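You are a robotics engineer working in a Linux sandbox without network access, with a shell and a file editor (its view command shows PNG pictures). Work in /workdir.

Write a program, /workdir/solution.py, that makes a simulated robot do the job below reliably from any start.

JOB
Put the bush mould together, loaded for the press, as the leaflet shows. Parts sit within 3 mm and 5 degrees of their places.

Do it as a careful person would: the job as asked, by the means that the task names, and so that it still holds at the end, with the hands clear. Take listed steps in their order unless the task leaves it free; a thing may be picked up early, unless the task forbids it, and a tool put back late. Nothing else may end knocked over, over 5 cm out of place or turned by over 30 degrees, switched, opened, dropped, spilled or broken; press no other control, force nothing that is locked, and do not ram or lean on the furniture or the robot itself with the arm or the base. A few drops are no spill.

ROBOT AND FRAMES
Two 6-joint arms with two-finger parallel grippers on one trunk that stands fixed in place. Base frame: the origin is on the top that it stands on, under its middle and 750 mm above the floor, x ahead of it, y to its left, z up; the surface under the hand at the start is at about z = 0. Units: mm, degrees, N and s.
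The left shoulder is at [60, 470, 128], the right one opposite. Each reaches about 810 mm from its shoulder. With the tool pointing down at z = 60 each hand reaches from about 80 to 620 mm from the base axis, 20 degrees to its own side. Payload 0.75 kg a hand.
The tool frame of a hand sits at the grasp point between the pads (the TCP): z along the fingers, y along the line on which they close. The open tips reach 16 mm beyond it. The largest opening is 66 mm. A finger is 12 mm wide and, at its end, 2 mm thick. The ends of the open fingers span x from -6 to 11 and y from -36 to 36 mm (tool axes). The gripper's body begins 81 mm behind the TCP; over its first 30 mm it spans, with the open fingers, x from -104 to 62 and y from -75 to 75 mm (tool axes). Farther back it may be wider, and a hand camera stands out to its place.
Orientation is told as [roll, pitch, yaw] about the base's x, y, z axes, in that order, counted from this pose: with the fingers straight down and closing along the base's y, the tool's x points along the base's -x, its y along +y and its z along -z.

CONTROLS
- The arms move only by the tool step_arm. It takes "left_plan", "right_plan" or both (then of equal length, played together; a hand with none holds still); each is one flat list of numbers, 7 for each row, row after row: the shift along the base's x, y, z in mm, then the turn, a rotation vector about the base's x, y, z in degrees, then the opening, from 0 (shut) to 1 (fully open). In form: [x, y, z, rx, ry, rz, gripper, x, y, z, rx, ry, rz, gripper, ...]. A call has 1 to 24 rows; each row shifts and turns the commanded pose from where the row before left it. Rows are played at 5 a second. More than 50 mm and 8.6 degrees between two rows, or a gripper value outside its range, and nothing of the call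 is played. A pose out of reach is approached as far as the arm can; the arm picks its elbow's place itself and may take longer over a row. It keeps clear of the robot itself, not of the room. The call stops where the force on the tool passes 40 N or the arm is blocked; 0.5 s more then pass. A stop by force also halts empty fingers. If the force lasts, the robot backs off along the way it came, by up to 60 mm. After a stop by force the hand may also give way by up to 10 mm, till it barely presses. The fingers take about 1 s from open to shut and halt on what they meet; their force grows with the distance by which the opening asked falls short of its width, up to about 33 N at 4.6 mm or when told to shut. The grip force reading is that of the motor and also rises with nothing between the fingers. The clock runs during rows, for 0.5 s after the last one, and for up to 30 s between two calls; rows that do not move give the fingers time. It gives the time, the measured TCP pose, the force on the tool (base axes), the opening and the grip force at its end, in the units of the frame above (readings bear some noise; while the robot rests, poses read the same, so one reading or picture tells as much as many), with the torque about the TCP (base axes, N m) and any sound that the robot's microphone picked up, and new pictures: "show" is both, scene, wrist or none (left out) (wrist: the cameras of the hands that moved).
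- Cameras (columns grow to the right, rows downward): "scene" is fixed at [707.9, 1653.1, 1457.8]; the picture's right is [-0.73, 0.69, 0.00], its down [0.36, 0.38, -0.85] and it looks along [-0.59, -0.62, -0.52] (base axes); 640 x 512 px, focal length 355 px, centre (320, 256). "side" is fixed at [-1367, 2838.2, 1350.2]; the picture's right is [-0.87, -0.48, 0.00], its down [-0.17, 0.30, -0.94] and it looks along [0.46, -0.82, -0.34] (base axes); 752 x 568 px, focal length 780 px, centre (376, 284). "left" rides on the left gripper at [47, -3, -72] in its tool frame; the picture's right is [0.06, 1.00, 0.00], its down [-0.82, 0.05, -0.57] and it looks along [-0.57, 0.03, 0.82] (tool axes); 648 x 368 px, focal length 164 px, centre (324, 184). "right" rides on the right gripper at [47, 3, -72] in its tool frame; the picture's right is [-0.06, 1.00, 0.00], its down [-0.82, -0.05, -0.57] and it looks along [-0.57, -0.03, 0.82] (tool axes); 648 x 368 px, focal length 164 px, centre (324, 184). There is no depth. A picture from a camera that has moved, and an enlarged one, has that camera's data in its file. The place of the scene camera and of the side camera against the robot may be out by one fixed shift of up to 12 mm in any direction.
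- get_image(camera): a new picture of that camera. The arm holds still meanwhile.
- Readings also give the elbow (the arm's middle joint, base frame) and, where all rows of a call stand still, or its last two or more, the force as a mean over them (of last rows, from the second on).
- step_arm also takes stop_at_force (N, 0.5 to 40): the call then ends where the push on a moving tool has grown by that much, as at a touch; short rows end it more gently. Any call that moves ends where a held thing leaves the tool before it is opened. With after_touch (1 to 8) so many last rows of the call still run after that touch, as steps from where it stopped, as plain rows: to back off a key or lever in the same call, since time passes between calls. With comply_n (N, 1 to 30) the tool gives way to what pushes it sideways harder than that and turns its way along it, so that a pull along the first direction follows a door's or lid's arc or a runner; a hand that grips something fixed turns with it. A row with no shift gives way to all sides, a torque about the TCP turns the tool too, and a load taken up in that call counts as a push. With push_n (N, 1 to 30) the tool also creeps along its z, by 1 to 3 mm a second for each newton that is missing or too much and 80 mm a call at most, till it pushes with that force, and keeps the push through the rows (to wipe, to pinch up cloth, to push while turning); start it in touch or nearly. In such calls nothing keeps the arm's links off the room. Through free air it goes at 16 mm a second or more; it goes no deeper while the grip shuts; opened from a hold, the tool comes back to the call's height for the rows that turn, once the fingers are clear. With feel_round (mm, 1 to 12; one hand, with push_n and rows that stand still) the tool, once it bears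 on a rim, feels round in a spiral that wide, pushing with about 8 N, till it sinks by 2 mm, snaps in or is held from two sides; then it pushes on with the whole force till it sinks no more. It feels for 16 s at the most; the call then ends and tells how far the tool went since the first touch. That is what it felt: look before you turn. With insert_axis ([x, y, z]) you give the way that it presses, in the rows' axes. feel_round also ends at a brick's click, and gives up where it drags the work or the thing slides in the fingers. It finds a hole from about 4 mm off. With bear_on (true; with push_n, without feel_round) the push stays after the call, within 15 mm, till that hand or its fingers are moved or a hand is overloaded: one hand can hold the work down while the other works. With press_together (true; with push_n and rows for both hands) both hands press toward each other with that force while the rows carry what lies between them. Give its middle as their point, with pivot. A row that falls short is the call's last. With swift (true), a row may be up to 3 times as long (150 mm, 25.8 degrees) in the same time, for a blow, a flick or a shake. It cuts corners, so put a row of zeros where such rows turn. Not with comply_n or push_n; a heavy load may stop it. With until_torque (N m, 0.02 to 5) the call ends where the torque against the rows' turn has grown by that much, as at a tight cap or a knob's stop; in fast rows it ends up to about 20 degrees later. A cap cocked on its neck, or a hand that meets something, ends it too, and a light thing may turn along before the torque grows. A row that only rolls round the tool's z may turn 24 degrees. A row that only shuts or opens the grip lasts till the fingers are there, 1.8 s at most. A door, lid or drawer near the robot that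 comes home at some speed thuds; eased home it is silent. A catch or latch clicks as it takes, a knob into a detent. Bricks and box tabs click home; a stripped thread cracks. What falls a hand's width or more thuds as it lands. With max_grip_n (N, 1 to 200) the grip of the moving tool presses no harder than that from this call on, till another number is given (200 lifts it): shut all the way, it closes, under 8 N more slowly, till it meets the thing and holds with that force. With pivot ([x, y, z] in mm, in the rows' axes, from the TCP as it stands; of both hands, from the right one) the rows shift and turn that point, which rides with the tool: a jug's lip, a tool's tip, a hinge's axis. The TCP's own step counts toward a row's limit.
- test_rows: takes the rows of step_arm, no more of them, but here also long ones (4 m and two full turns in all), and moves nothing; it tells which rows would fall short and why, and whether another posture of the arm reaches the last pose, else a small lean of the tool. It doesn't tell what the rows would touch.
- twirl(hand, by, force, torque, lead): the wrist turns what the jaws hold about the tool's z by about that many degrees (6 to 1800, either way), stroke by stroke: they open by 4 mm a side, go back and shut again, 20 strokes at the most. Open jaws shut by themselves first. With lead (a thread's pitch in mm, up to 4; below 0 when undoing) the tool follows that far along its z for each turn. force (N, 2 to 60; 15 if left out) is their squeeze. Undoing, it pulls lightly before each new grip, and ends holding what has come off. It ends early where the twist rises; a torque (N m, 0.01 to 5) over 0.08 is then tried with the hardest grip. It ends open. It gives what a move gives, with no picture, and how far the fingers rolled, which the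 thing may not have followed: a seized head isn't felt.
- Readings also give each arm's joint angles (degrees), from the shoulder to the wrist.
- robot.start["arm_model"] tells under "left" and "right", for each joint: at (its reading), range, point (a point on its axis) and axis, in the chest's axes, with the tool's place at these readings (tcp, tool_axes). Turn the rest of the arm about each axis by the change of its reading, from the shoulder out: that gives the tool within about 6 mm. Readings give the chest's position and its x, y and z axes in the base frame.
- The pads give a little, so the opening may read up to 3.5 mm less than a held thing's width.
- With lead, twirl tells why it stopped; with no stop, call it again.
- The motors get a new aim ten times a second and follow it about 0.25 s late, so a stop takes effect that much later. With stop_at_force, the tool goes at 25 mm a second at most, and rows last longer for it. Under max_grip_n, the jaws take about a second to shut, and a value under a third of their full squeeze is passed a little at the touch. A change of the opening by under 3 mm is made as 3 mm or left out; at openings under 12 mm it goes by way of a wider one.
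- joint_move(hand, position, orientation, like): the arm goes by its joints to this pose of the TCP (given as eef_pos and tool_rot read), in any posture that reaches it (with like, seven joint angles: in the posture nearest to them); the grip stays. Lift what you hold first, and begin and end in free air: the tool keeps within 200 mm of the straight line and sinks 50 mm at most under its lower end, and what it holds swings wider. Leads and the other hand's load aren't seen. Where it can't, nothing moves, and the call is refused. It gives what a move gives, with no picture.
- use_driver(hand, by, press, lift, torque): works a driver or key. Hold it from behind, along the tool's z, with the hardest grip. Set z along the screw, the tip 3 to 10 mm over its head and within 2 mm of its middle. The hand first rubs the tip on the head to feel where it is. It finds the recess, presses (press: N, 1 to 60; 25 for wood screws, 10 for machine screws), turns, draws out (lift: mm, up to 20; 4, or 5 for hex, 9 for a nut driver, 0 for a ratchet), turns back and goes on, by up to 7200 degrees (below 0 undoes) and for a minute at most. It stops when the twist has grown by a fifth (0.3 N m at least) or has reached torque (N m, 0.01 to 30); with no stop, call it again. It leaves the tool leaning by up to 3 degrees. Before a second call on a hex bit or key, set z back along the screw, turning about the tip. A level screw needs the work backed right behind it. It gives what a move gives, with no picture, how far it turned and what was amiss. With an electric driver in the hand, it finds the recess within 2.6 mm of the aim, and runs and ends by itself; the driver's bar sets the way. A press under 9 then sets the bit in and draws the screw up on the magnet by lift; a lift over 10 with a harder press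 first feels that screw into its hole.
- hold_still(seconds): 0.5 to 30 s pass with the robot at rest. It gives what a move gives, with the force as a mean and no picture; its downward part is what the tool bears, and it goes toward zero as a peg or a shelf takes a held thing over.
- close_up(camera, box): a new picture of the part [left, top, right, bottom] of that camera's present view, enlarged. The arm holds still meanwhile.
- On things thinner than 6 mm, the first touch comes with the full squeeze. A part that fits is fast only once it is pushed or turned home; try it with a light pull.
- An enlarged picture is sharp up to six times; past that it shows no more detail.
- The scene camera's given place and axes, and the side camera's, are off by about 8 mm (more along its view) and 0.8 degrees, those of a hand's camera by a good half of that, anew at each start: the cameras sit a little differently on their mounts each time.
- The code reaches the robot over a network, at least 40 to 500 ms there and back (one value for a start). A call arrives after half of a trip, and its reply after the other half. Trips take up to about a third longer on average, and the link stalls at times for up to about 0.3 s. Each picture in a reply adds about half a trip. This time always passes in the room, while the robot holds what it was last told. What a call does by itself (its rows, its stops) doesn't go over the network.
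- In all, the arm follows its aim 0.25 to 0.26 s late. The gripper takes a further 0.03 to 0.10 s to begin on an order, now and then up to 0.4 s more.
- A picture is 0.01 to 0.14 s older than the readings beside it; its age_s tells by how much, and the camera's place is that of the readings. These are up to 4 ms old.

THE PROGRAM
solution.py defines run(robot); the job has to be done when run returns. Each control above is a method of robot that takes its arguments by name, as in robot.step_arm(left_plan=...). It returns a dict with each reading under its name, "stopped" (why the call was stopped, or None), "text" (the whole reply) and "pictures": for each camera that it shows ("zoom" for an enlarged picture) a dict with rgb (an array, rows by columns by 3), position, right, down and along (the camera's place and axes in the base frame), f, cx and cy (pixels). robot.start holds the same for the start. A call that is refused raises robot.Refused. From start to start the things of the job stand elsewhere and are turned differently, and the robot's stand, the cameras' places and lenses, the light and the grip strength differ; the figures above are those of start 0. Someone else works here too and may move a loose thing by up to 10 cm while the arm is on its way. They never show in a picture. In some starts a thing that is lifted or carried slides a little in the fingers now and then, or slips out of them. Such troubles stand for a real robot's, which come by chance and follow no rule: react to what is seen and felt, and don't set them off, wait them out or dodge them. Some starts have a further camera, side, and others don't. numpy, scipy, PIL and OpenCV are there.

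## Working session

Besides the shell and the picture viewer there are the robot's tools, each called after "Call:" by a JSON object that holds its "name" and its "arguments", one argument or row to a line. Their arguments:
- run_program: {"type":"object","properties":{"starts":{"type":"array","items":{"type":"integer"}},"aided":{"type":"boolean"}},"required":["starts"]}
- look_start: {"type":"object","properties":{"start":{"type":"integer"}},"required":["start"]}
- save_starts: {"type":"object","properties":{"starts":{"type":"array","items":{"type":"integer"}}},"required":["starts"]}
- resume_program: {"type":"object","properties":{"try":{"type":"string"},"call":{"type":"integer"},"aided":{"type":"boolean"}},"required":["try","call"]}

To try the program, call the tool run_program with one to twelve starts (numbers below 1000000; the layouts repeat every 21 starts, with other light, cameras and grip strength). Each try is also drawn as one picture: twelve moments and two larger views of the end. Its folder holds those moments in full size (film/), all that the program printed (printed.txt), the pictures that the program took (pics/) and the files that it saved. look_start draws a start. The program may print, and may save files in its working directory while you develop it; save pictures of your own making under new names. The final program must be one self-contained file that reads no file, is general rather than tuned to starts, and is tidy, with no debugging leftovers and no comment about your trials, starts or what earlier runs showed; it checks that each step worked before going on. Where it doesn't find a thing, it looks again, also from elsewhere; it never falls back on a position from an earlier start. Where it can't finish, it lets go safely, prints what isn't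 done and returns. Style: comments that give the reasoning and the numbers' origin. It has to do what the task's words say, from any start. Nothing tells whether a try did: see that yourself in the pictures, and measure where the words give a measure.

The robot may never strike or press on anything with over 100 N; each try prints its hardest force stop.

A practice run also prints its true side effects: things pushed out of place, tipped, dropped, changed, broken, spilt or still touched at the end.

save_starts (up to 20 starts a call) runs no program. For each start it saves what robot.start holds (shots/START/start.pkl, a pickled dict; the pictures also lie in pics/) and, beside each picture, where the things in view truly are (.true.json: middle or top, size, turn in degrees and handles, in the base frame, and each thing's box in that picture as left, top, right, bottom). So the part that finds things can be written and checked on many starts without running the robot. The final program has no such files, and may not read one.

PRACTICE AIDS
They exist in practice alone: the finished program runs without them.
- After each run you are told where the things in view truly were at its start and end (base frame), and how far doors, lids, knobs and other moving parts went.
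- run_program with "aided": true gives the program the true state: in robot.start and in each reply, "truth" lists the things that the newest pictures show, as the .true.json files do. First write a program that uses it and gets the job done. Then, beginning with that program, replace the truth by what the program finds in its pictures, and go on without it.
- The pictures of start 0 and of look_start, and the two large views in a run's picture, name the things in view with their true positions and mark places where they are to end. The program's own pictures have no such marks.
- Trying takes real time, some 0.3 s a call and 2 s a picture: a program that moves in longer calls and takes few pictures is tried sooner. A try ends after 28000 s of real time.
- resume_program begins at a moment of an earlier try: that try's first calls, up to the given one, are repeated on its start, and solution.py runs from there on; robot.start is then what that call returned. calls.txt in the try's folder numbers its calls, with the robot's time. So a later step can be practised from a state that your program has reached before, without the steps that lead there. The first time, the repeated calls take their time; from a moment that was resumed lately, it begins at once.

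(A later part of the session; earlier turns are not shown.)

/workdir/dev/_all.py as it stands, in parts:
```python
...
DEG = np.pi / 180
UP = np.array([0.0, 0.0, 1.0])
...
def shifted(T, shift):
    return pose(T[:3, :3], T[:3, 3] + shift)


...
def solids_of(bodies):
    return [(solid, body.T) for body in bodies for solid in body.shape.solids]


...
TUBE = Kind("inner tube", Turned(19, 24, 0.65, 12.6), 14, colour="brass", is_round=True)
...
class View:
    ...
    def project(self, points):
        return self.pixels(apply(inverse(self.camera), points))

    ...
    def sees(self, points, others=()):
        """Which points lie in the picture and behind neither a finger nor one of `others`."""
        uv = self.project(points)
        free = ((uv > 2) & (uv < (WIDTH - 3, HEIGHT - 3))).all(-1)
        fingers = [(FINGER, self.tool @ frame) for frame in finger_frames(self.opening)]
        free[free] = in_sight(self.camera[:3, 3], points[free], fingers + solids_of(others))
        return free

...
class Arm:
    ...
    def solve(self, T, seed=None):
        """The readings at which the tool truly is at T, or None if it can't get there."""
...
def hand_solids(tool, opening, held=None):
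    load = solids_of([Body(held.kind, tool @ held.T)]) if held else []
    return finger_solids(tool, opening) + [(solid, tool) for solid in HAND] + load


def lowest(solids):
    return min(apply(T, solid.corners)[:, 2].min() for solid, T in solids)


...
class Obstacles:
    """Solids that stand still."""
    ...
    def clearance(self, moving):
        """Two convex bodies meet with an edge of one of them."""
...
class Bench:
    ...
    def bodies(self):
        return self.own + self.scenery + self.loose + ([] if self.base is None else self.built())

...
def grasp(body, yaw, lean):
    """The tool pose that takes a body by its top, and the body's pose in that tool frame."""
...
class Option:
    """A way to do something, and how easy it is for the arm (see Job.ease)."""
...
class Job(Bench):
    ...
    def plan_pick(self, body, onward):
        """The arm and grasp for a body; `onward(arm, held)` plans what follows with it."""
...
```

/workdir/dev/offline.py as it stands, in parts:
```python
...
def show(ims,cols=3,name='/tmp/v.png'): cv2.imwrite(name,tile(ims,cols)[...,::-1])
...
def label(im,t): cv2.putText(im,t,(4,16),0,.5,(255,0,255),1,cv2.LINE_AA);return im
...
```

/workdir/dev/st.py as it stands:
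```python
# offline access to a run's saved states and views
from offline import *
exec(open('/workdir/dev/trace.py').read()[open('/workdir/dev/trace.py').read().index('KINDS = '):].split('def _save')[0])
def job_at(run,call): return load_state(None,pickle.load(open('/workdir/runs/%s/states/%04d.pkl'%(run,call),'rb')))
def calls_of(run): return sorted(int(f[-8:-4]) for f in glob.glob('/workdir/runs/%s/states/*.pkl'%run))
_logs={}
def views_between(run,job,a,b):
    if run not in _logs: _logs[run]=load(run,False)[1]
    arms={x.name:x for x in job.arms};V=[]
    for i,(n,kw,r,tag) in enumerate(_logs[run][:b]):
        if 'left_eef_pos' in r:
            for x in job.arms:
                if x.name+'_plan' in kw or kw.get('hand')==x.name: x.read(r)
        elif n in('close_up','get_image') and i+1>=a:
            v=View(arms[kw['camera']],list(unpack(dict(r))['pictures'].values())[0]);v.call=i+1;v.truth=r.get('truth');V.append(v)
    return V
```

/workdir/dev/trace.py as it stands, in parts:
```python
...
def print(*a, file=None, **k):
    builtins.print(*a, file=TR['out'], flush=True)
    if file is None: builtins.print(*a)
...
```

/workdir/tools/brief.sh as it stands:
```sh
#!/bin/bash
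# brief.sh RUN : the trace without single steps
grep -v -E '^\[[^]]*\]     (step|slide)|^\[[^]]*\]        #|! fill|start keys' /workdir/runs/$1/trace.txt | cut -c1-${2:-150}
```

Call:
{"name": "run_program", "arguments": {
  "starts": [21,22,23,24,25,26,27,28,29,30,31,32],
  "aided": true
}}

```text
start 21: the program ran to its end; ended at 953 s after 519 calls; force stops 0; side effects: none; picture: runs/025_start21/film.png
truly, at the start (base frame, mm): mould base middle [268.0, -50.0, 12.0], turned -80.0 degrees; guide pin middle [410.0, 88.0, 50.0], turned -94.0 degrees; guide pin middle [396.0, -119.0, 50.0], turned -94.0 degrees; core pin middle [470.0, -133.0, 20.0], turned -92.0 degrees; inner tube middle [340.0, 299.0, 12.0], turned -71.0 degrees; outer shell middle [485.0, 271.0, 12.0], turned -179.0 degrees; core pin middle [460.0, -8.0, 20.0], turned 69.0 degrees; inner tube middle [297.0, 267.0, 12.0], turned -11.0 degrees; outer shell middle [276.0, 205.0, 12.0], turned 104.0 degrees; inner tube middle [245.0, 309.0, 12.0], turned 106.0 degrees; outer shell middle [151.0, 333.0, 12.0], turned 77.0 degrees; cavity plate middle [136.0, -80.0, 12.0], turned -77.0 degrees; pot plate middle [337.0, -285.0, 10.0], turned -90.0 degrees; rubber charge middle [354.0, 251.0, 6.0], turned 177.0 degrees; rubber charge middle [366.0, 162.0, 6.0], turned -98.0 degrees; plunger plate middle [439.0, -367.0, 11.0], turned 101.0 degrees
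truly, at the end (base frame, mm): mould base middle [268.0, -50.0, 12.0], turned -80.0 degrees; guide pin middle [253.0, 35.0, 51.0], turned -114.0 degrees; guide pin middle [283.0, -134.0, 51.0], turned -91.0 degrees; inner tube middle [259.0, -3.0, 36.0], turned -93.0 degrees; outer shell middle [268.0, -50.0, 36.0], turned 147.0 degrees; core pin middle [259.0, -4.0, 27.0], turned 110.0 degrees; inner tube middle [268.0, -50.0, 36.0], turned -49.0 degrees; outer shell middle [276.0, -96.0, 36.0], turned 91.0 degrees; inner tube middle [276.0, -96.0, 36.0], turned 71.0 degrees; outer shell middle [260.0, -3.0, 36.0], turned 56.0 degrees; cavity plate middle [268.0, -49.0, 36.0], turned -80.0 degrees; pot plate middle [268.0, -49.0, 58.0], turned -80.0 degrees; rubber charge middle [273.0, -77.0, 58.0], turned 100.0 degrees; rubber charge middle [263.0, -20.0, 58.0], turned -80.0 degrees; plunger plate middle [267.0, -50.0, 75.0], turned 100.0 degrees; set button middle [235.0, 357.0, 6.0], turned -40.0 degrees
The rubber charge came to rest 11 mm above its place; aiming again.
The mould is together and loaded.

start 22: the program ran to its end; ended at 983 s after 552 calls; force stops 0; side effects: none; picture: runs/025_start22/film.png
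truly, at the start (base frame, mm): mould base middle [290.0, -30.0, 12.0], turned -90.0 degrees; guide pin middle [415.0, 74.0, 50.0], turned -90.0 degrees; guide pin middle [415.0, -134.0, 50.0], turned -90.0 degrees; core pin middle [149.0, 221.0, 20.0], turned 40.0 degrees; inner tube middle [392.0, 156.0, 12.0], turned -160.0 degrees; outer shell middle [333.0, 135.0, 12.0], turned 89.0 degrees; core pin middle [259.0, 166.0, 20.0], turned 63.0 degrees; inner tube middle [209.0, 244.0, 12.0], turned 16.0 degrees; outer shell middle [375.0, 248.0, 12.0], turned 104.0 degrees; core pin middle [363.0, -17.0, 20.0], turned -93.0 degrees; inner tube middle [157.0, 131.0, 12.0], turned -51.0 degrees; outer shell middle [440.0, 340.0, 12.0], turned -17.0 degrees; cavity plate middle [90.0, -205.0, 12.0], turned 119.0 degrees; pot plate middle [341.0, -302.0, 10.0], turned -99.0 degrees; rubber charge middle [126.0, 22.0, 6.0], turned 176.0 degrees; rubber charge middle [459.0, 226.0, 6.0], turned -43.0 degrees
truly, at the end (base frame, mm): mould base middle [290.0, -30.0, 12.0], turned -90.0 degrees; guide pin middle [290.0, 55.0, 51.0], turned -106.0 degrees; guide pin middle [290.0, -117.0, 51.0], turned -69.0 degrees; core pin middle [290.0, -30.0, 27.0], turned 56.0 degrees; inner tube middle [290.0, -30.0, 36.0], turned -174.0 degrees; outer shell middle [291.0, 16.0, 36.0], turned 80.0 degrees; core pin middle [290.0, 17.0, 27.0], turned 34.0 degrees; inner tube middle [290.0, 17.0, 36.0], turned -15.0 degrees; outer shell middle [290.0, -30.0, 36.0], turned 72.0 degrees; core pin middle [290.0, -77.0, 27.0], turned 166.0 degrees; inner tube middle [290.0, -77.0, 36.0], turned -66.0 degrees; outer shell middle [290.0, -77.0, 36.0], turned -77.0 degrees; cavity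 plate middle [290.0, -31.0, 36.0], turned 90.0 degrees; pot plate middle [290.0, -31.0, 58.0], turned -90.0 degrees; rubber charge middle [290.0, -59.0, 58.0], turned -90.0 degrees; rubber charge middle [290.0, -2.0, 58.0], turned -89.0 degrees
Trying again: the pot plate isn't where it was.
The mould is together and loaded.

start 23: the program ran to its end; ended at 981 s after 537 calls; force stops 0; side effects: none; picture: runs/025_start23/film.png
truly, at the start (base frame, mm): mould base middle [297.0, -41.0, 12.0], turned -95.0 degrees; guide pin middle [440.0, 102.0, 50.0], turned -91.0 degrees; guide pin middle [436.0, -106.0, 50.0], turned -91.0 degrees; core pin middle [243.0, 169.0, 20.0], turned 121.0 degrees; inner tube middle [165.0, 200.0, 12.0], turned 11.0 degrees; outer shell middle [150.0, -29.0, 12.0], turned 110.0 degrees; core pin middle [218.0, -17.0, 20.0], turned 61.0 degrees; inner tube middle [172.0, 315.0, 12.0], turned 89.0 degrees; outer shell middle [59.0, 184.0, 12.0], turned -143.0 degrees; core pin middle [424.0, -160.0, 20.0], turned 92.0 degrees; inner tube middle [207.0, 81.0, 12.0], turned 15.0 degrees; outer shell middle [439.0, 193.0, 12.0], turned 89.0 degrees; cavity plate middle [171.0, -194.0, 12.0], turned -79.0 degrees; pot plate middle [327.0, -310.0, 10.0], turned -113.0 degrees; rubber charge middle [506.0, 193.0, 6.0], turned -140.0 degrees; rubber charge middle [303.0, 176.0, 6.0], turned -97.0 degrees
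truly, at the end (base frame, mm): mould base middle [297.0, -41.0, 12.0], turned -95.0 degrees; guide pin middle [305.0, 44.0, 51.0], turned -114.0 degrees; guide pin middle [290.0, -127.0, 51.0], turned -77.0 degrees; core pin middle [301.0, 6.0, 27.0], turned 90.0 degrees; inner tube middle [301.0, 6.0, 36.0], turned -22.0 degrees; outer shell middle [293.0, -88.0, 36.0], turned 117.0 degrees; core pin middle [297.0, -41.0, 27.0], turned 44.0 degrees; inner tube middle [297.0, -41.0, 36.0], turned 85.0 degrees; outer shell middle [301.0, 6.0, 36.0], turned -151.0 degrees; core pin middle [293.0, -88.0, 27.0], turned -45.0 degrees; inner tube middle [293.0, -88.0, 36.0], turned -152.0 degrees; outer shell middle [297.0, -41.0, 36.0], turned 49.0 degrees; cavity plate middle [297.0, -41.0, 36.0], turned -95.0 degrees; pot plate middle [297.0, -41.0, 58.0], turned -95.0 degrees; rubber charge middle [300.0, -14.0, 58.0], turned 85.0 degrees; rubber charge middle [294.0, -69.0, 58.0], turned -95.0 degrees
The outer shell came to rest 23 mm above its place; aiming again.
The rubber charge came to rest 11 mm above its place; aiming again.
The mould is together and loaded.

start 24: the program ran to its end; ended at 1106 s after 574 calls; force stops 0; side effects: none; picture: runs/025_start24/film.png
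truly, at the start (base frame, mm): mould base middle [307.0, -39.0, 12.0], turned -80.0 degrees; guide pin middle [415.0, 74.0, 50.0], turned -90.0 degrees; guide pin middle [415.0, -134.0, 50.0], turned -90.0 degrees; core pin middle [278.0, 242.0, 20.0], turned -14.0 degrees; inner tube middle [395.0, 128.0, 12.0], turned 54.0 degrees; outer shell middle [324.0, 161.0, 12.0], turned 5.0 degrees; core pin middle [280.0, 150.0, 20.0], turned -66.0 degrees; inner tube middle [389.0, 200.0, 12.0], turned 102.0 degrees; outer shell middle [141.0, 4.0, 12.0], turned -147.0 degrees; core pin middle [80.0, -8.0, 20.0], turned -7.0 degrees; inner tube middle [470.0, 18.0, 12.0], turned 174.0 degrees; outer shell middle [193.0, 147.0, 12.0], turned 12.0 degrees; cavity plate middle [130.0, -224.0, 12.0], turned -175.0 degrees; pot plate middle [338.0, -404.0, 10.0], turned 88.0 degrees; rubber charge middle [347.0, 287.0, 6.0], turned 108.0 degrees; rubber charge middle [185.0, 77.0, 6.0], turned 50.0 degrees
truly, at the end (base frame, mm): mould base middle [307.0, -39.0, 12.0], turned -80.0 degrees; guide pin middle [291.0, 45.0, 51.0], turned -101.0 degrees; guide pin middle [322.0, -124.0, 51.0], turned -77.0 degrees; core pin middle [315.0, -86.0, 27.0], turned -67.0 degrees; inner tube middle [315.0, -85.0, 36.0], turned 41.0 degrees; outer shell middle [307.0, -40.0, 36.0], turned 106.0 degrees; core pin middle [307.0, -39.0, 27.0], turned 88.0 degrees; inner tube middle [307.0, -39.0, 36.0], turned 98.0 degrees; outer shell middle [315.0, -86.0, 36.0], turned -125.0 degrees; core pin middle [298.0, 7.0, 27.0], turned -45.0 degrees; inner tube middle [298.0, 6.0, 36.0], turned 92.0 degrees; outer shell middle [298.0, 7.0, 36.0], turned 10.0 degrees; cavity plate middle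 [307.0, -39.0, 36.0], turned -80.0 degrees; pot plate middle [307.0, -40.0, 58.0], turned 100.0 degrees; rubber charge middle [302.0, -12.0, 58.0], turned 101.0 degrees; rubber charge middle [312.0, -68.0, 58.0], turned 100.0 degrees
Trying again: the left arm was stopped: stopped in row 6 (left hand): the held thing left the tool; the commanded pose is now the measured one.
Trying again: the fingers stand 0.0 mm apart, so they don't hold the core pin.
Trying again: the inner tube isn't where it was.
The mould is together and loaded.

start 25: the program ran to its end; ended at 1144 s after 575 calls; force stops 0; side effects: none; picture: runs/025_start25/film.png
truly, at the start (base frame, mm): mould base middle [242.0, 5.0, 12.0], turned -84.0 degrees; guide pin middle [406.0, 111.0, 50.0], turned -92.0 degrees; guide pin middle [397.0, -97.0, 50.0], turned -92.0 degrees; core pin middle [237.0, 155.0, 20.0], turned -12.0 degrees; inner tube middle [162.0, 257.0, 12.0], turned -78.0 degrees; outer shell middle [11.0, 126.0, 12.0], turned -148.0 degrees; core pin middle [311.0, 209.0, 20.0], turned 98.0 degrees; inner tube middle [81.0, 18.0, 12.0], turned -87.0 degrees; outer shell middle [346.0, 357.0, 12.0], turned 122.0 degrees; core pin middle [154.0, -14.0, 20.0], turned 13.0 degrees; inner tube middle [265.0, 228.0, 12.0], turned -139.0 degrees; outer shell middle [374.0, 188.0, 12.0], turned 175.0 degrees; cavity plate middle [74.0, -236.0, 12.0], turned -44.0 degrees; pot plate middle [253.0, -283.0, 10.0], turned -90.0 degrees; rubber charge middle [101.0, 145.0, 6.0], turned -116.0 degrees; rubber charge middle [461.0, 262.0, 6.0], turned 96.0 degrees
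truly, at the end (base frame, mm): mould base middle [242.0, 5.0, 12.0], turned -84.0 degrees; guide pin middle [233.0, 90.0, 51.0], turned -125.0 degrees; guide pin middle [251.0, -81.0, 51.0], turned -73.0 degrees; core pin middle [247.0, -41.0, 27.0], turned -35.0 degrees; inner tube middle [247.0, -42.0, 36.0], turned -101.0 degrees; outer shell middle [237.0, 51.0, 36.0], turned -173.0 degrees; core pin middle [237.0, 52.0, 27.0], turned 61.0 degrees; inner tube middle [237.0, 52.0, 36.0], turned -155.0 degrees; outer shell middle [246.0, -42.0, 36.0], turned 59.0 degrees; core pin middle [242.0, 5.0, 27.0], turned 5.0 degrees; inner tube middle [242.0, 6.0, 36.0], turned -175.0 degrees; outer shell middle [242.0, 4.0, 36.0], turned 137.0 degrees; cavity plate middle [242.0, 4.0, 36.0], turned -84.0 degrees; pot plate middle [242.0, 4.0, 58.0], turned -84.0 degrees; rubber charge middle [244.0, -24.0, 58.0], turned -84.0 degrees; rubber charge middle [240.0, 32.0, 58.0], turned 96.0 degrees
Trying again: the fingers stand 0.0 mm apart, so they don't hold the inner tube.
The mould is together and loaded.

start 26: the program ran to its end; ended at 997 s after 514 calls; force stops 0; side effects: none; picture: runs/025_start26/film.png
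truly, at the start (base frame, mm): mould base middle [253.0, 15.0, 12.0], turned -80.0 degrees; guide pin middle [401.0, 129.0, 50.0], turned -98.0 degrees; guide pin middle [374.0, -78.0, 50.0], turned -98.0 degrees; core pin middle [138.0, 38.0, 20.0], turned -85.0 degrees; inner tube middle [247.0, 179.0, 12.0], turned -112.0 degrees; outer shell middle [92.0, 253.0, 12.0], turned -21.0 degrees; core pin middle [316.0, 209.0, 20.0], turned 167.0 degrees; inner tube middle [294.0, 354.0, 12.0], turned 122.0 degrees; outer shell middle [402.0, 247.0, 12.0], turned -98.0 degrees; core pin middle [513.0, -276.0, 20.0], turned -139.0 degrees; inner tube middle [272.0, 223.0, 12.0], turned -98.0 degrees; outer shell middle [259.0, 285.0, 12.0], turned 79.0 degrees; cavity plate middle [98.0, -190.0, 12.0], turned -107.0 degrees; pot plate middle [239.0, -270.0, 10.0], turned -70.0 degrees; rubber charge middle [37.0, 320.0, 6.0], turned 173.0 degrees; rubber charge middle [90.0, 163.0, 6.0], turned 103.0 degrees
truly, at the end (base frame, mm): mould base middle [253.0, 15.0, 12.0], turned -80.0 degrees; guide pin middle [239.0, 99.0, 51.0], turned -118.0 degrees; guide pin middle [267.0, -70.0, 51.0], turned -77.0 degrees; inner tube middle [246.0, 61.0, 36.0], turned -129.0 degrees; outer shell middle [261.0, -31.0, 36.0], turned -30.0 degrees; core pin middle [261.0, -31.0, 27.0], turned 110.0 degrees; inner tube middle [253.0, 15.0, 36.0], turned 71.0 degrees; outer shell middle [246.0, 61.0, 36.0], turned -139.0 degrees; inner tube middle [261.0, -31.0, 36.0], turned -137.0 degrees; outer shell middle [254.0, 16.0, 36.0], turned 42.0 degrees; cavity plate middle [253.0, 15.0, 36.0], turned -80.0 degrees; pot plate middle [253.0, 14.0, 58.0], turned -80.0 degrees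; rubber charge middle [248.0, 43.0, 58.0], turned 100.0 degrees; rubber charge middle [259.0, -14.0, 58.0], turned 100.0 degrees; plunger plate middle [253.0, 14.0, 75.0], turned -80.0 degrees; set button middle [251.0, 407.0, 6.0], turned -80.0 degrees
The mould is together and loaded.

start 27: the program ran to its end; ended at 1009 s after 565 calls; force stops 0; side effects: none; picture: runs/025_start27/film.png
truly, at the start (base frame, mm): mould base middle [301.0, -14.0, 12.0], turned -95.0 degrees; guide pin middle [441.0, 96.0, 50.0], turned -84.0 degrees; guide pin middle [461.0, -111.0, 50.0], turned -84.0 degrees; core pin middle [337.0, -165.0, 20.0], turned 148.0 degrees; inner tube middle [169.0, -20.0, 12.0], turned -11.0 degrees; outer shell middle [569.0, 230.0, 12.0], turned 18.0 degrees; core pin middle [224.0, 179.0, 20.0], turned 43.0 degrees; inner tube middle [349.0, 215.0, 12.0], turned 17.0 degrees; outer shell middle [425.0, 199.0, 12.0], turned 121.0 degrees; core pin middle [167.0, -60.0, 20.0], turned 121.0 degrees; inner tube middle [351.0, 287.0, 12.0], turned 37.0 degrees; outer shell middle [86.0, 148.0, 12.0], turned 71.0 degrees; cavity plate middle [172.0, -240.0, 12.0], turned 149.0 degrees; pot plate middle [331.0, -304.0, 10.0], turned -94.0 degrees; rubber charge middle [109.0, 30.0, 6.0], turned 118.0 degrees; rubber charge middle [294.0, 180.0, 6.0], turned -103.0 degrees
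truly, at the end (base frame, mm): mould base middle [301.0, -14.0, 12.0], turned -95.0 degrees; guide pin middle [308.0, 72.0, 51.0], turned -104.0 degrees; guide pin middle [294.0, -99.0, 51.0], turned -64.0 degrees; core pin middle [305.0, 33.0, 27.0], turned -173.0 degrees; inner tube middle [297.0, -61.0, 36.0], turned 179.0 degrees; outer shell middle [304.0, 33.0, 36.0], turned 133.0 degrees; core pin middle [297.0, -61.0, 27.0], turned -7.0 degrees; inner tube middle [305.0, 33.0, 36.0], turned -49.0 degrees; outer shell middle [301.0, -14.0, 36.0], turned 101.0 degrees; inner tube middle [301.0, -14.0, 36.0], turned 5.0 degrees; outer shell middle [296.0, -61.0, 36.0], turned 62.0 degrees; cavity plate middle [300.0, -14.0, 36.0], turned 85.0 degrees; pot plate middle [300.0, -14.0, 58.0], turned -95.0 degrees; rubber charge middle [303.0, 15.0, 58.0], turned 85.0 degrees; rubber charge middle [298.0, -43.0, 58.0], turned -95.0 degrees; plunger plate middle [301.0, -13.0, 75.0], turned -95.0 degrees
Trying again: the inner tube isn't where it was.
The mould is together and loaded.

start 28: the program ran to its end; ended at 1794 s after 814 calls; force stops 0; side effects: none; picture: runs/025_start28/film.png
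truly, at the start (base frame, mm): mould base middle [300.0, 21.0, 12.0], turned -92.0 degrees; guide pin middle [401.0, 90.0, 50.0], turned -86.0 degrees; guide pin middle [415.0, -118.0, 50.0], turned -86.0 degrees; core pin middle [470.0, -78.0, 20.0], turned 100.0 degrees; inner tube middle [336.0, 172.0, 12.0], turned 128.0 degrees; outer shell middle [154.0, -38.0, 12.0], turned -180.0 degrees; core pin middle [581.0, -304.0, 20.0], turned 165.0 degrees; inner tube middle [426.0, 140.0, 12.0], turned 152.0 degrees; outer shell middle [193.0, 55.0, 12.0], turned -102.0 degrees; core pin middle [247.0, -125.0, 20.0], turned 105.0 degrees; inner tube middle [189.0, 144.0, 12.0], turned 111.0 degrees; outer shell middle [303.0, 244.0, 12.0], turned 76.0 degrees; cavity plate middle [65.0, -144.0, 12.0], turned -20.0 degrees; pot plate middle [310.0, -289.0, 10.0], turned -82.0 degrees; rubber charge middle [192.0, 217.0, 6.0], turned -174.0 degrees; rubber charge middle [419.0, 310.0, 6.0], turned -150.0 degrees
truly, at the end (base frame, mm): mould base middle [300.0, 21.0, 12.0], turned -92.0 degrees; guide pin middle [303.0, 106.0, 51.0], turned -104.0 degrees; guide pin middle [296.0, -66.0, 51.0], turned -81.0 degrees; core pin middle [302.0, 68.0, 27.0], turned 145.0 degrees; inner tube middle [300.0, 21.0, 36.0], turned 159.0 degrees; outer shell middle [298.0, -26.0, 36.0], turned -166.0 degrees; core pin middle [298.0, -26.0, 27.0], turned 31.0 degrees; inner tube middle [302.0, 68.0, 36.0], turned 149.0 degrees; outer shell middle [300.0, 21.0, 36.0], turned -98.0 degrees; core pin middle [300.0, 21.0, 27.0], turned 122.0 degrees; inner tube middle [298.0, -26.0, 36.0], turned -93.0 degrees; outer shell middle [302.0, 68.0, 36.0], turned 25.0 degrees;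 cavity plate middle [300.0, 20.0, 36.0], turned -92.0 degrees; pot plate middle [299.0, 19.0, 58.0], turned -92.0 degrees; rubber charge middle [300.0, 49.0, 58.0], turned 88.0 degrees; rubber charge middle [298.0, -8.0, 58.0], turned 88.0 degrees
Trying again: the left arm was stopped: stopped in row 7 (left hand): the held thing left the tool; the commanded pose is now the measured one.
Trying again: the fingers stand 0.0 mm apart, so they don't hold the guide pin.
Trying again: the right arm was stopped: stopped in row 7 (right hand): the held thing left the tool; the commanded pose is now the measured one.
Trying again: the fingers stand 0.0 mm apart, so they don't hold the core pin.
Trying again: the right arm was stopped: stopped in row 14 (right hand): the held thing left the tool; the commanded pose is now the measured one.
Trying again: the fingers stand 0.0 mm apart, so they don't hold the cavity plate.
Trying again: the left arm was stopped: stopped in row 7 (left hand): the held thing left the tool; the commanded pose is now the measured one.
Trying again: the fingers stand 0.0 mm apart, so they don't hold the outer shell.
The mould is together and loaded.

start 29: the program ran to its end; ended at 1039 s after 576 calls; force stops 0; side effects: none; picture: runs/025_start29/film.png
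truly, at the start (base frame, mm): mould base middle [297.0, -31.0, 12.0], turned -90.0 degrees; guide pin middle [451.0, 74.0, 50.0], turned -96.0 degrees; guide pin middle [429.0, -133.0, 50.0], turned -96.0 degrees; core pin middle [377.0, -129.0, 20.0], turned 142.0 degrees; inner tube middle [221.0, 106.0, 12.0], turned -82.0 degrees; outer shell middle [444.0, 147.0, 12.0], turned -70.0 degrees; core pin middle [192.0, -21.0, 20.0], turned -118.0 degrees; inner tube middle [105.0, 168.0, 12.0], turned 46.0 degrees; outer shell middle [372.0, 177.0, 12.0], turned 4.0 degrees; core pin middle [112.0, -41.0, 20.0], turned 146.0 degrees; inner tube middle [191.0, 286.0, 12.0], turned -14.0 degrees; outer shell middle [125.0, 340.0, 12.0], turned -68.0 degrees; cavity plate middle [119.0, -243.0, 12.0], turned -11.0 degrees; pot plate middle [294.0, -304.0, 10.0], turned -91.0 degrees; rubber charge middle [542.0, 269.0, 6.0], turned 98.0 degrees; rubber charge middle [146.0, 37.0, 6.0], turned -64.0 degrees
truly, at the end (base frame, mm): mould base middle [297.0, -31.0, 12.0], turned -90.0 degrees; guide pin middle [297.0, 56.0, 51.0], turned -119.0 degrees; guide pin middle [297.0, -116.0, 51.0], turned -101.0 degrees; core pin middle [297.0, -31.0, 27.0], turned 156.0 degrees; inner tube middle [297.0, 17.0, 36.0], turned -105.0 degrees; outer shell middle [297.0, -77.0, 36.0], turned -116.0 degrees; core pin middle [297.0, -78.0, 27.0], turned -101.0 degrees; inner tube middle [297.0, -31.0, 36.0], turned 74.0 degrees; outer shell middle [297.0, -30.0, 36.0], turned -90.0 degrees; core pin middle [297.0, 16.0, 27.0], turned 130.0 degrees; inner tube middle [297.0, -78.0, 36.0], turned -58.0 degrees; outer shell middle [296.0, 17.0, 36.0], turned 97.0 degrees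; cavity plate middle [297.0, -30.0, 36.0], turned 90.0 degrees; pot plate middle [297.0, -29.0, 58.0], turned -90.0 degrees; rubber charge middle [297.0, -1.0, 58.0], turned 91.0 degrees; rubber charge middle [297.0, -58.0, 58.0], turned -90.0 degrees
Trying again: the right arm was stopped: stopped in row 5 (right hand): the held thing left the tool; the commanded pose is now the measured one.
Trying again: the fingers stand 0.0 mm apart, so they don't hold the guide pin.
The outer shell came to rest 24 mm above its place; aiming again.
The mould is together and loaded.

start 30: the program ran to its end; ended at 1087 s after 545 calls; force stops 0; side effects: none; picture: runs/025_start30/film.png
truly, at the start (base frame, mm): mould base middle [230.0, -73.0, 12.0], turned -82.0 degrees; guide pin middle [348.0, 32.0, 50.0], turned -87.0 degrees; guide pin middle [360.0, -176.0, 50.0], turned -87.0 degrees; core pin middle [315.0, 244.0, 20.0], turned 143.0 degrees; inner tube middle [413.0, -79.0, 12.0], turned -169.0 degrees; outer shell middle [135.0, 40.0, 12.0], turned 82.0 degrees; core pin middle [222.0, -264.0, 20.0], turned 49.0 degrees; inner tube middle [159.0, 214.0, 12.0], turned -102.0 degrees; outer shell middle [409.0, 263.0, 12.0], turned 7.0 degrees; core pin middle [208.0, -217.0, 20.0], turned 130.0 degrees; inner tube middle [86.0, -6.0, 12.0], turned -37.0 degrees; outer shell middle [216.0, 185.0, 12.0], turned -112.0 degrees; cavity plate middle [69.0, -206.0, 12.0], turned -76.0 degrees; pot plate middle [287.0, -335.0, 10.0], turned -90.0 degrees; rubber charge middle [346.0, 113.0, 6.0], turned -36.0 degrees; rubber charge middle [400.0, 192.0, 6.0], turned -70.0 degrees
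truly, at the end (base frame, mm): mould base middle [230.0, -73.0, 12.0], turned -82.0 degrees; guide pin middle [218.0, 11.0, 51.0], turned -92.0 degrees; guide pin middle [241.0, -160.0, 51.0], turned -71.0 degrees; core pin middle [236.0, -120.0, 27.0], turned 77.0 degrees; inner tube middle [237.0, -120.0, 36.0], turned 124.0 degrees; outer shell middle [237.0, -120.0, 36.0], turned 53.0 degrees; core pin middle [230.0, -73.0, 27.0], turned 77.0 degrees; inner tube middle [230.0, -73.0, 36.0], turned -122.0 degrees; outer shell middle [224.0, -28.0, 36.0], turned -37.0 degrees; core pin middle [223.0, -26.0, 27.0], turned 155.0 degrees; inner tube middle [223.0, -26.0, 36.0], turned -73.0 degrees; outer shell middle [230.0, -74.0, 36.0], turned 97.0 degrees; cavity plate middle [230.0, -74.0, 36.0], turned -82.0 degrees; pot plate middle [230.0, -75.0, 58.0], turned 98.0 degrees; rubber charge middle [234.0, -103.0, 58.0], turned -82.0 degrees; rubber charge middle [226.0, -47.0, 58.0], turned -81.0 degrees
Trying again: the right arm was stopped: stopped in row 6 (right hand): the held thing left the tool; the commanded pose is now the measured one.
Trying again: the fingers stand 0.0 mm apart, so they don't hold the pot plate.
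The mould is together and loaded.

start 31: the program ran to its end; ended at 1281 s after 703 calls; force stops 0; side effects: none; picture: runs/025_start31/film.png
truly, at the start (base frame, mm): mould base middle [253.0, 23.0, 12.0], turned -102.0 degrees; guide pin middle [412.0, 86.0, 50.0], turned -92.0 degrees; guide pin middle [406.0, -121.0, 50.0], turned -92.0 degrees; core pin middle [463.0, 272.0, 20.0], turned -66.0 degrees; inner tube middle [380.0, 196.0, 12.0], turned -156.0 degrees; outer shell middle [94.0, 101.0, 12.0], turned -31.0 degrees; core pin middle [397.0, -179.0, 20.0], turned -55.0 degrees; inner tube middle [303.0, 399.0, 12.0], turned -144.0 degrees; outer shell middle [120.0, 31.0, 12.0], turned 11.0 degrees; core pin middle [62.0, -37.0, 20.0], turned -179.0 degrees; inner tube middle [207.0, 345.0, 12.0], turned 160.0 degrees; outer shell middle [307.0, 219.0, 12.0], turned 22.0 degrees; cavity plate middle [199.0, -228.0, 12.0], turned -99.0 degrees; pot plate middle [39.0, -187.0, 10.0], turned 115.0 degrees; rubber charge middle [60.0, 186.0, 6.0], turned 157.0 degrees; rubber charge middle [228.0, 195.0, 6.0], turned -70.0 degrees
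truly, at the end (base frame, mm): mould base middle [253.0, 23.0, 12.0], turned -102.0 degrees; guide pin middle [271.0, 107.0, 51.0], turned -93.0 degrees; guide pin middle [235.0, -61.0, 51.0], turned -69.0 degrees; core pin middle [253.0, 23.0, 27.0], turned -46.0 degrees; inner tube middle [243.0, -23.0, 36.0], turned 150.0 degrees; outer shell middle [94.0, 101.0, 12.0], turned -31.0 degrees; core pin middle [244.0, -23.0, 27.0], turned -22.0 degrees; inner tube middle [253.0, 23.0, 36.0], turned 158.0 degrees; outer shell middle [120.0, 31.0, 12.0], turned 11.0 degrees; core pin middle [263.0, 69.0, 27.0], turned 155.0 degrees; inner tube middle [122.0, 350.0, 12.0], turned 161.0 degrees; outer shell middle [307.0, 219.0, 12.0], turned 22.0 degrees; cavity plate middle [199.0, -228.0, 12.0], turned -99.0 degrees; pot plate middle [39.0, -187.0, 10.0], turned 115.0 degrees; rubber charge middle [60.0, 186.0, 6.0], turned 157.0 degrees; rubber charge middle [228.0, 195.0, 6.0], turned -70.0 degrees
Trying again: the inner tube isn't where it was.
Trying again: neither arm can bring a inner tube to its place.
Trying again: neither arm can bring a inner tube to its place.
Trying again: neither arm can bring a inner tube to its place.
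Trying again: neither arm can bring a inner tube to its place.
Trying again: neither arm can bring a inner tube to its place.
Trying again: neither arm can bring a inner tube to its place.
Trying again: neither arm can bring a inner tube to its place.
Trying again: neither arm can bring a inner tube to its place.
Trying again: neither arm can bring a inner tube to its place.
Trying again: neither arm can bring a inner tube to its place.
Trying again: neither arm can bring a inner tube to its place.
Trying again: neither arm can bring a inner tube to its place.
Trying again: neither arm can bring a inner tube to its place.
Stopping, as neither arm can bring a inner tube to its place. Not in the mould: inner tube, cavity plate, outer shell, outer shell, outer shell, pot plate, rubber charge, rubber charge, plunger plate.

start 32: the program ran to its end; ended at 882 s after 507 calls; force stops 0; side effects: none; picture: runs/025_start32/film.png
truly, at the start (base frame, mm): mould base middle [230.0, 26.0, 12.0], turned -97.0 degrees; guide pin middle [379.0, 126.0, 50.0], turned -86.0 degrees; guide pin middle [395.0, -82.0, 50.0], turned -86.0 degrees; core pin middle [155.0, 216.0, 20.0], turned 63.0 degrees; inner tube middle [143.0, 113.0, 12.0], turned -164.0 degrees; outer shell middle [273.0, 317.0, 12.0], turned 161.0 degrees; core pin middle [311.0, 13.0, 20.0], turned 118.0 degrees; inner tube middle [207.0, 182.0, 12.0], turned 165.0 degrees; outer shell middle [422.0, 383.0, 12.0], turned 50.0 degrees; core pin middle [541.0, -277.0, 20.0], turned 75.0 degrees; inner tube middle [401.0, 228.0, 12.0], turned 86.0 degrees; outer shell middle [323.0, 218.0, 12.0], turned 54.0 degrees; cavity plate middle [172.0, -283.0, 12.0], turned 162.0 degrees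; pot plate middle [119.0, -48.0, 10.0], turned -90.0 degrees; rubber charge middle [28.0, 139.0, 6.0], turned 118.0 degrees; rubber charge middle [3.0, 218.0, 6.0], turned -112.0 degrees
truly, at the end (base frame, mm): mould base middle [230.0, 26.0, 12.0], turned -97.0 degrees; guide pin middle [239.0, 111.0, 51.0], turned -109.0 degrees; guide pin middle [220.0, -60.0, 51.0], turned -78.0 degrees; core pin middle [224.0, -21.0, 27.0], turned 40.0 degrees; inner tube middle [235.0, 73.0, 36.0], turned -170.0 degrees; outer shell middle [230.0, 26.0, 36.0], turned 124.0 degrees; core pin middle [230.0, 26.0, 27.0], turned 111.0 degrees; inner tube middle [225.0, -20.0, 36.0], turned 129.0 degrees; outer shell middle [225.0, -21.0, 36.0], turned -33.0 degrees; core pin middle [235.0, 73.0, 27.0], turned 98.0 degrees; inner tube middle [230.0, 26.0, 36.0], turned 47.0 degrees; outer shell middle [235.0, 72.0, 36.0], turned 5.0 degrees; cavity plate middle [230.0, 26.0, 36.0], turned -96.0 degrees; pot plate middle [230.0, 25.0, 58.0], turned -96.0 degrees; rubber charge middle [234.0, 54.0, 58.0], turned 84.0 degrees; rubber charge middle [227.0, -2.0, 58.0], turned -96.0 degrees
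The mould is together and loaded.
```

```bash
cd /workdir; ls runs | tail -14; ls runs/025_start31/states; tools/brief.sh 025_start31 700 | grep -A6 "inner tube isn't where it was\.$" | head -12
```

```text
023_start9
024_start4
025_start21
025_start22
025_start23
025_start24
025_start25
025_start26
025_start27
025_start28
025_start29
025_start30
025_start31
025_start32
0041.pkl
0103.pkl
0128.pkl
0157.pkl
0184.pkl
0213.pkl
0216.pkl
0271.pkl
0297.pkl
0328.pkl
0359.pkl
0390.pkl
0421.pkl
0452.pkl
0483.pkl
0514.pkl
0545.pkl
0576.pkl
0607.pkl
0638.pkl
0669.pkl
Trying again: the inner tube isn't where it was.
[ 248  670s] stock: missing [] [255.4  23.2] [('pin block', [410, -16, 10]), ('leaflet', [459, -1, 2]), ('cavity plate', [203, -229, 12]), ('pot plate', [43, -188, 10]), ('plunger plate', [385, -320, 11]), ('rubber charge', [229, 195, 6]), ('rubber charge', [62, 185, 7]), ('outer shell', [308, 220, 13]), ('outer shell', [122, 30, 13]), ('outer shell', [96, 100, 13]), ('inner tube', [122, 350, 11]), ('inner tube', [303, 401, 12]), ('inner tube', [382, 198, 12])]
[ 248  674s] PLAN inner tube 47.0 left from [382. 198.] ease 20.5/19.8 lean 0 
[ 251  697s]   look [-0.1 -0.  -0.1] deg [-0.  -0.6  0.8] mm #16 merits 0.71/274
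[ 257  703s]   picked: opening 17.8 off [-0.2  0.  -0. ] deg [-0.3  0.  -0.8] mm
[ 259  711s]   in hand [-0.1 -0.1 -0. ] deg [-0.3  0.   0.4] mm
[ 259  711s]   aim: base [-0.1 -0.2 -0.1] deg [-0.4 -0.7  0.3] mm #17 merits 0.60/233 0.72/176 0.68/61 [ 70.  38.  60.  -1.  82. -31.]
```

View /workdir/runs/025_start31/film.png

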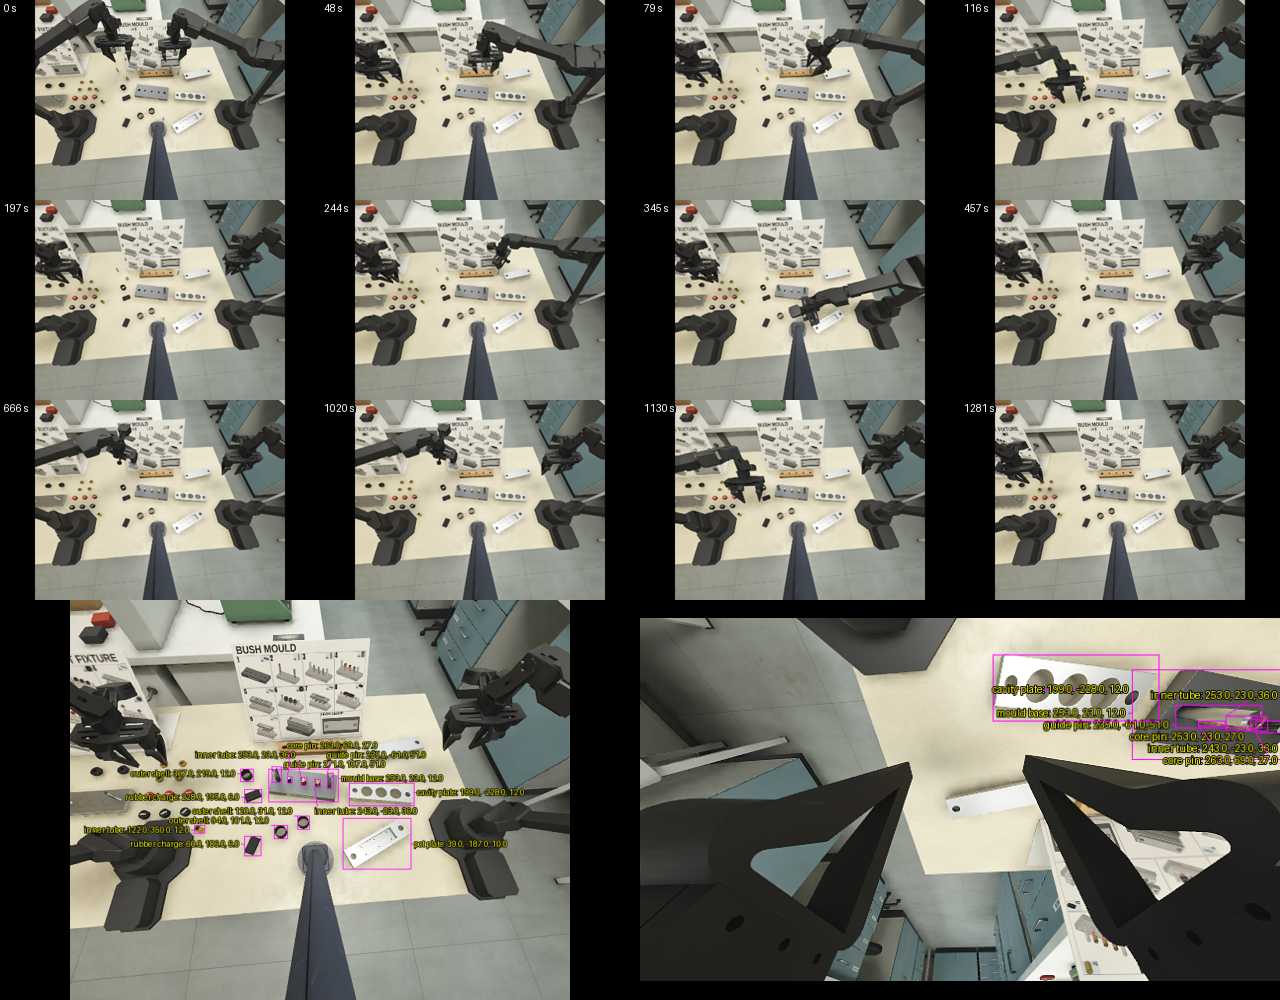

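```bash
cd /workdir/dev; cat > t23.py <<'E'
from st import *
j=job_at('025_start31',328)
b=[b for b in j.loose if b.kind is TUBE][0];print(b.T[:3,3])
arm=j.arms[0];others=[o for o in j.bodies() if o is not b]
for lean in (0,10,20,30,40,50,-12,-24,-35,-45):
    row=[]
    for yaw in range(0,360,15):
        tool,held=grasp(b,yaw*DEG,lean*DEG)
        q=arm.solve(tool);hi=None if q is None else arm.solve(shifted(tool,59*UP),q)
        hand=hand_solids(tool,29)
        c=min(Obstacles(solids_of(others)).clearance(hand),lowest(hand[2:]))
        row.append('%s%3d'%('q' if q is None else 'h' if hi is None else ' ',max(c,-9)))
    print('%3d'%lean,' '.join(row))
print(np.round(arm.limits/DEG))
p=j.plan_pick(b,lambda a,h:Option(21));print(p.__dict__)
E
python3 t23.py; grep -n "test_rows" -r /workdir/dev/*.py | head
```

```text
[121.95 349.49  12.95]
  0   -9   -9   -9   -9   -9   -9   -9   -9 q -9   -9   -9   -9   -9   -9   -9   -9   -9   -9   -9   -9   -9   -9   -9   -9
 10   -9   -9   -9   -9   -9   -9   -9 q -9 q -9   -9   -9   -9   -9   -9   -9   -9   -9   -9   -9   -9   -9   -9   -9   -9
 20   -9   -9   -9   -9   -9   -9   -9 q -9 q -9   -9   -9   -9   -9   -9   -9   -9   -9 q -9 q -9 q -9 q -9 q -9 q -9   -9
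 30   -9   -9   -9   -9   -9   -9 q -9 q -6 q -6   -9   -9   -9   -9   -9   -9   -9   -9 q -9 q -9 q -9 q -9 q -9 q -9 q -9
 40   -9   -9   -9   -9   -1    7 q 11 q 14 q 12 q 11    8    4   -9   -9   -9   -9   -9 q -9 q -9 q -9 q -9 q -9 q -9 q -9
 50   -9   -9   -9   -8    7 q  9 q 12 q 15 q 14 q 11    8    4   -1   -9   -9   -9   -9 q -9 q -9 q -9 q -9 q -9 q -9 q -9
-12   -9   -9   -9   -9   -9   -9   -9 q -9 q -9   -9   -9   -9   -9   -9   -9   -9   -9   -9   -9   -9   -9   -9   -9   -9
-24   -9   -9   -9   -9   -9 q -9 q -9 q -9 q -9 q -9 q -9   -9   -9   -9   -9   -9   -9   -3   -1    0    0   -2   -2   -6
-35   -9   -9   -9   -9   -9 q -9 q -9 q -9 q -9 q -9 q -9 q -9   -9   -9   -9   -9    2    9   12   14   13   11    7    4
-45    2   -9   -9   -9   -9 q -9 q -9 q -9 q -9 q -9 q -9 q -9   -9   -9   -9   -5    6    7    7    7    7    7    7    4
[[ -60.  -58.   16. -100.   20. -171.]
 [ 150.   66.  166.  100.  122.  171.]]
{'ease': -inf}
/workdir/dev/_all.py:398:# With the margin that the robot's own guard keeps round it, as test_rows tells it.
/workdir/dev/tail_guard.py:18:        try: t = robot.test_rows(**{arm.name + '_plan': plan})['text']
```

```bash
cd /workdir; cat dev/tail_guard.py; grep -l "test_rows" runs/*/calls.txt | head; for f in $(grep -l test_rows runs/*/calls.txt | tail -1); do head -c 3000 $(dirname $f)/printed.txt; done
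```

```text
def run(robot):
    job = Job(robot); rng = np.random.default_rng(1); out = []
    for arm in job.arms: arm.reset_aim(); job.park(arm)
    for n in range(520):
        arm = job.arms[n % 2]
        if n < 360:
            centre = arm.shoulder[:2]; th = arm.side * rng.uniform(-115, 10) * DEG; ds = np.linspace(270, 94, 23)
        else:
            centre = np.zeros(2); th = arm.side * rng.uniform(-40, 110) * DEG; ds = np.linspace(230, 54, 23)
        R = attitude(rng.uniform(-np.pi, np.pi), rng.choice([0, 0, 0, 10, 20, -12, 30, -24, 45]) * DEG); z = rng.choice([20, 30, 60, 100, 160])
        Ts = [pose(R, np.r_[centre + d * np.array([np.cos(th), np.sin(th)]), z]) for d in ds]
        q = arm.solve(Ts[0])
        if q is None: continue
        # turn the way the joints would
        mid = arm.tool((q + arm.q) / 2)
        rows = [gap(b, a) for a, b in zip([arm.aim, mid] + Ts, [mid] + Ts)]
        plan = np.ravel([np.r_[g[3:], g[:3] / DEG, 0.6] for g in rows]).tolist()
        try: t = robot.test_rows(**{arm.name + '_plan': plan})['text']
        except robot.Refused as e: t = 'REFUSED ' + str(e)
        out.append((arm.name, n < 360, Ts, t))
        if len(out) < 8: print(t)
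    pickle.dump((robot.start, out), open('guard.pkl', 'wb'))
runs/019_start5/calls.txt
left hand would fall short: row 16, 17, 18, 19, 20, 21, 22, 23, 24 (row 16: the arm would meet the robot's body; short by 10.0 mm and 0.0 degrees; no clear posture reaches the last pose from here)
right hand would fall short: row 16, 17, 18, 19, 20, 21, 22, 23, 24 (row 16: the arm would meet the robot's body; short by 4.0 mm and 0.0 degrees; no clear posture reaches the last pose from here)
left hand would fall short: row 19, 20, 21, 22, 23, 24 (row 19: the arm would meet the robot's body; short by 5.0 mm and 0.0 degrees; no clear posture reaches the last pose from here)
right hand would fall short: row 20, 21, 22, 23, 24 (row 20: the arm would meet the robot's body; short by 8.0 mm and 0.0 degrees; no clear posture reaches the last pose from here)
left hand would fall short: row 22, 23, 24 (row 22: the arm would meet the robot's body; short by 7.0 mm and 0.0 degrees; no clear posture reaches the last pose from here)
every row is in reach
left hand would fall short: row 16, 17, 18, 19, 20, 21, 22, 23, 24 (row 16: the arm would meet the robot's body; short by 7.0 mm and 0.0 degrees; no clear posture reaches the last pose from here)
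```

```bash
cd /workdir/dev; cat > t24.py <<'E'
from st import *
j=job_at('025_start31',328)
V=views_between('025_start31',j,298,420)
ims=[]
c=np.array([60,470,0.])
for v in V:
    if v.arm.name=='left' and v.sees(np.array([[122,350,24.]]))[0]:
        im=v.rgb.copy()
        for r,col in((90,(0,255,0)),(112,(255,0,0))):
            for a in np.arange(0,360,4)*DEG:
                p=v.project(c+r*np.array([np.cos(a),np.sin(a),0]))
                if 0<p[0]<647 and 0<p[1]<367: cv2.circle(im,(int(p[0]),int(p[1])),1,col,-1)
        ims.append(label(im,str(v.call)))
print(len(ims));show(ims[:6],3)
E
python3 t24.py
```

```text
9
```

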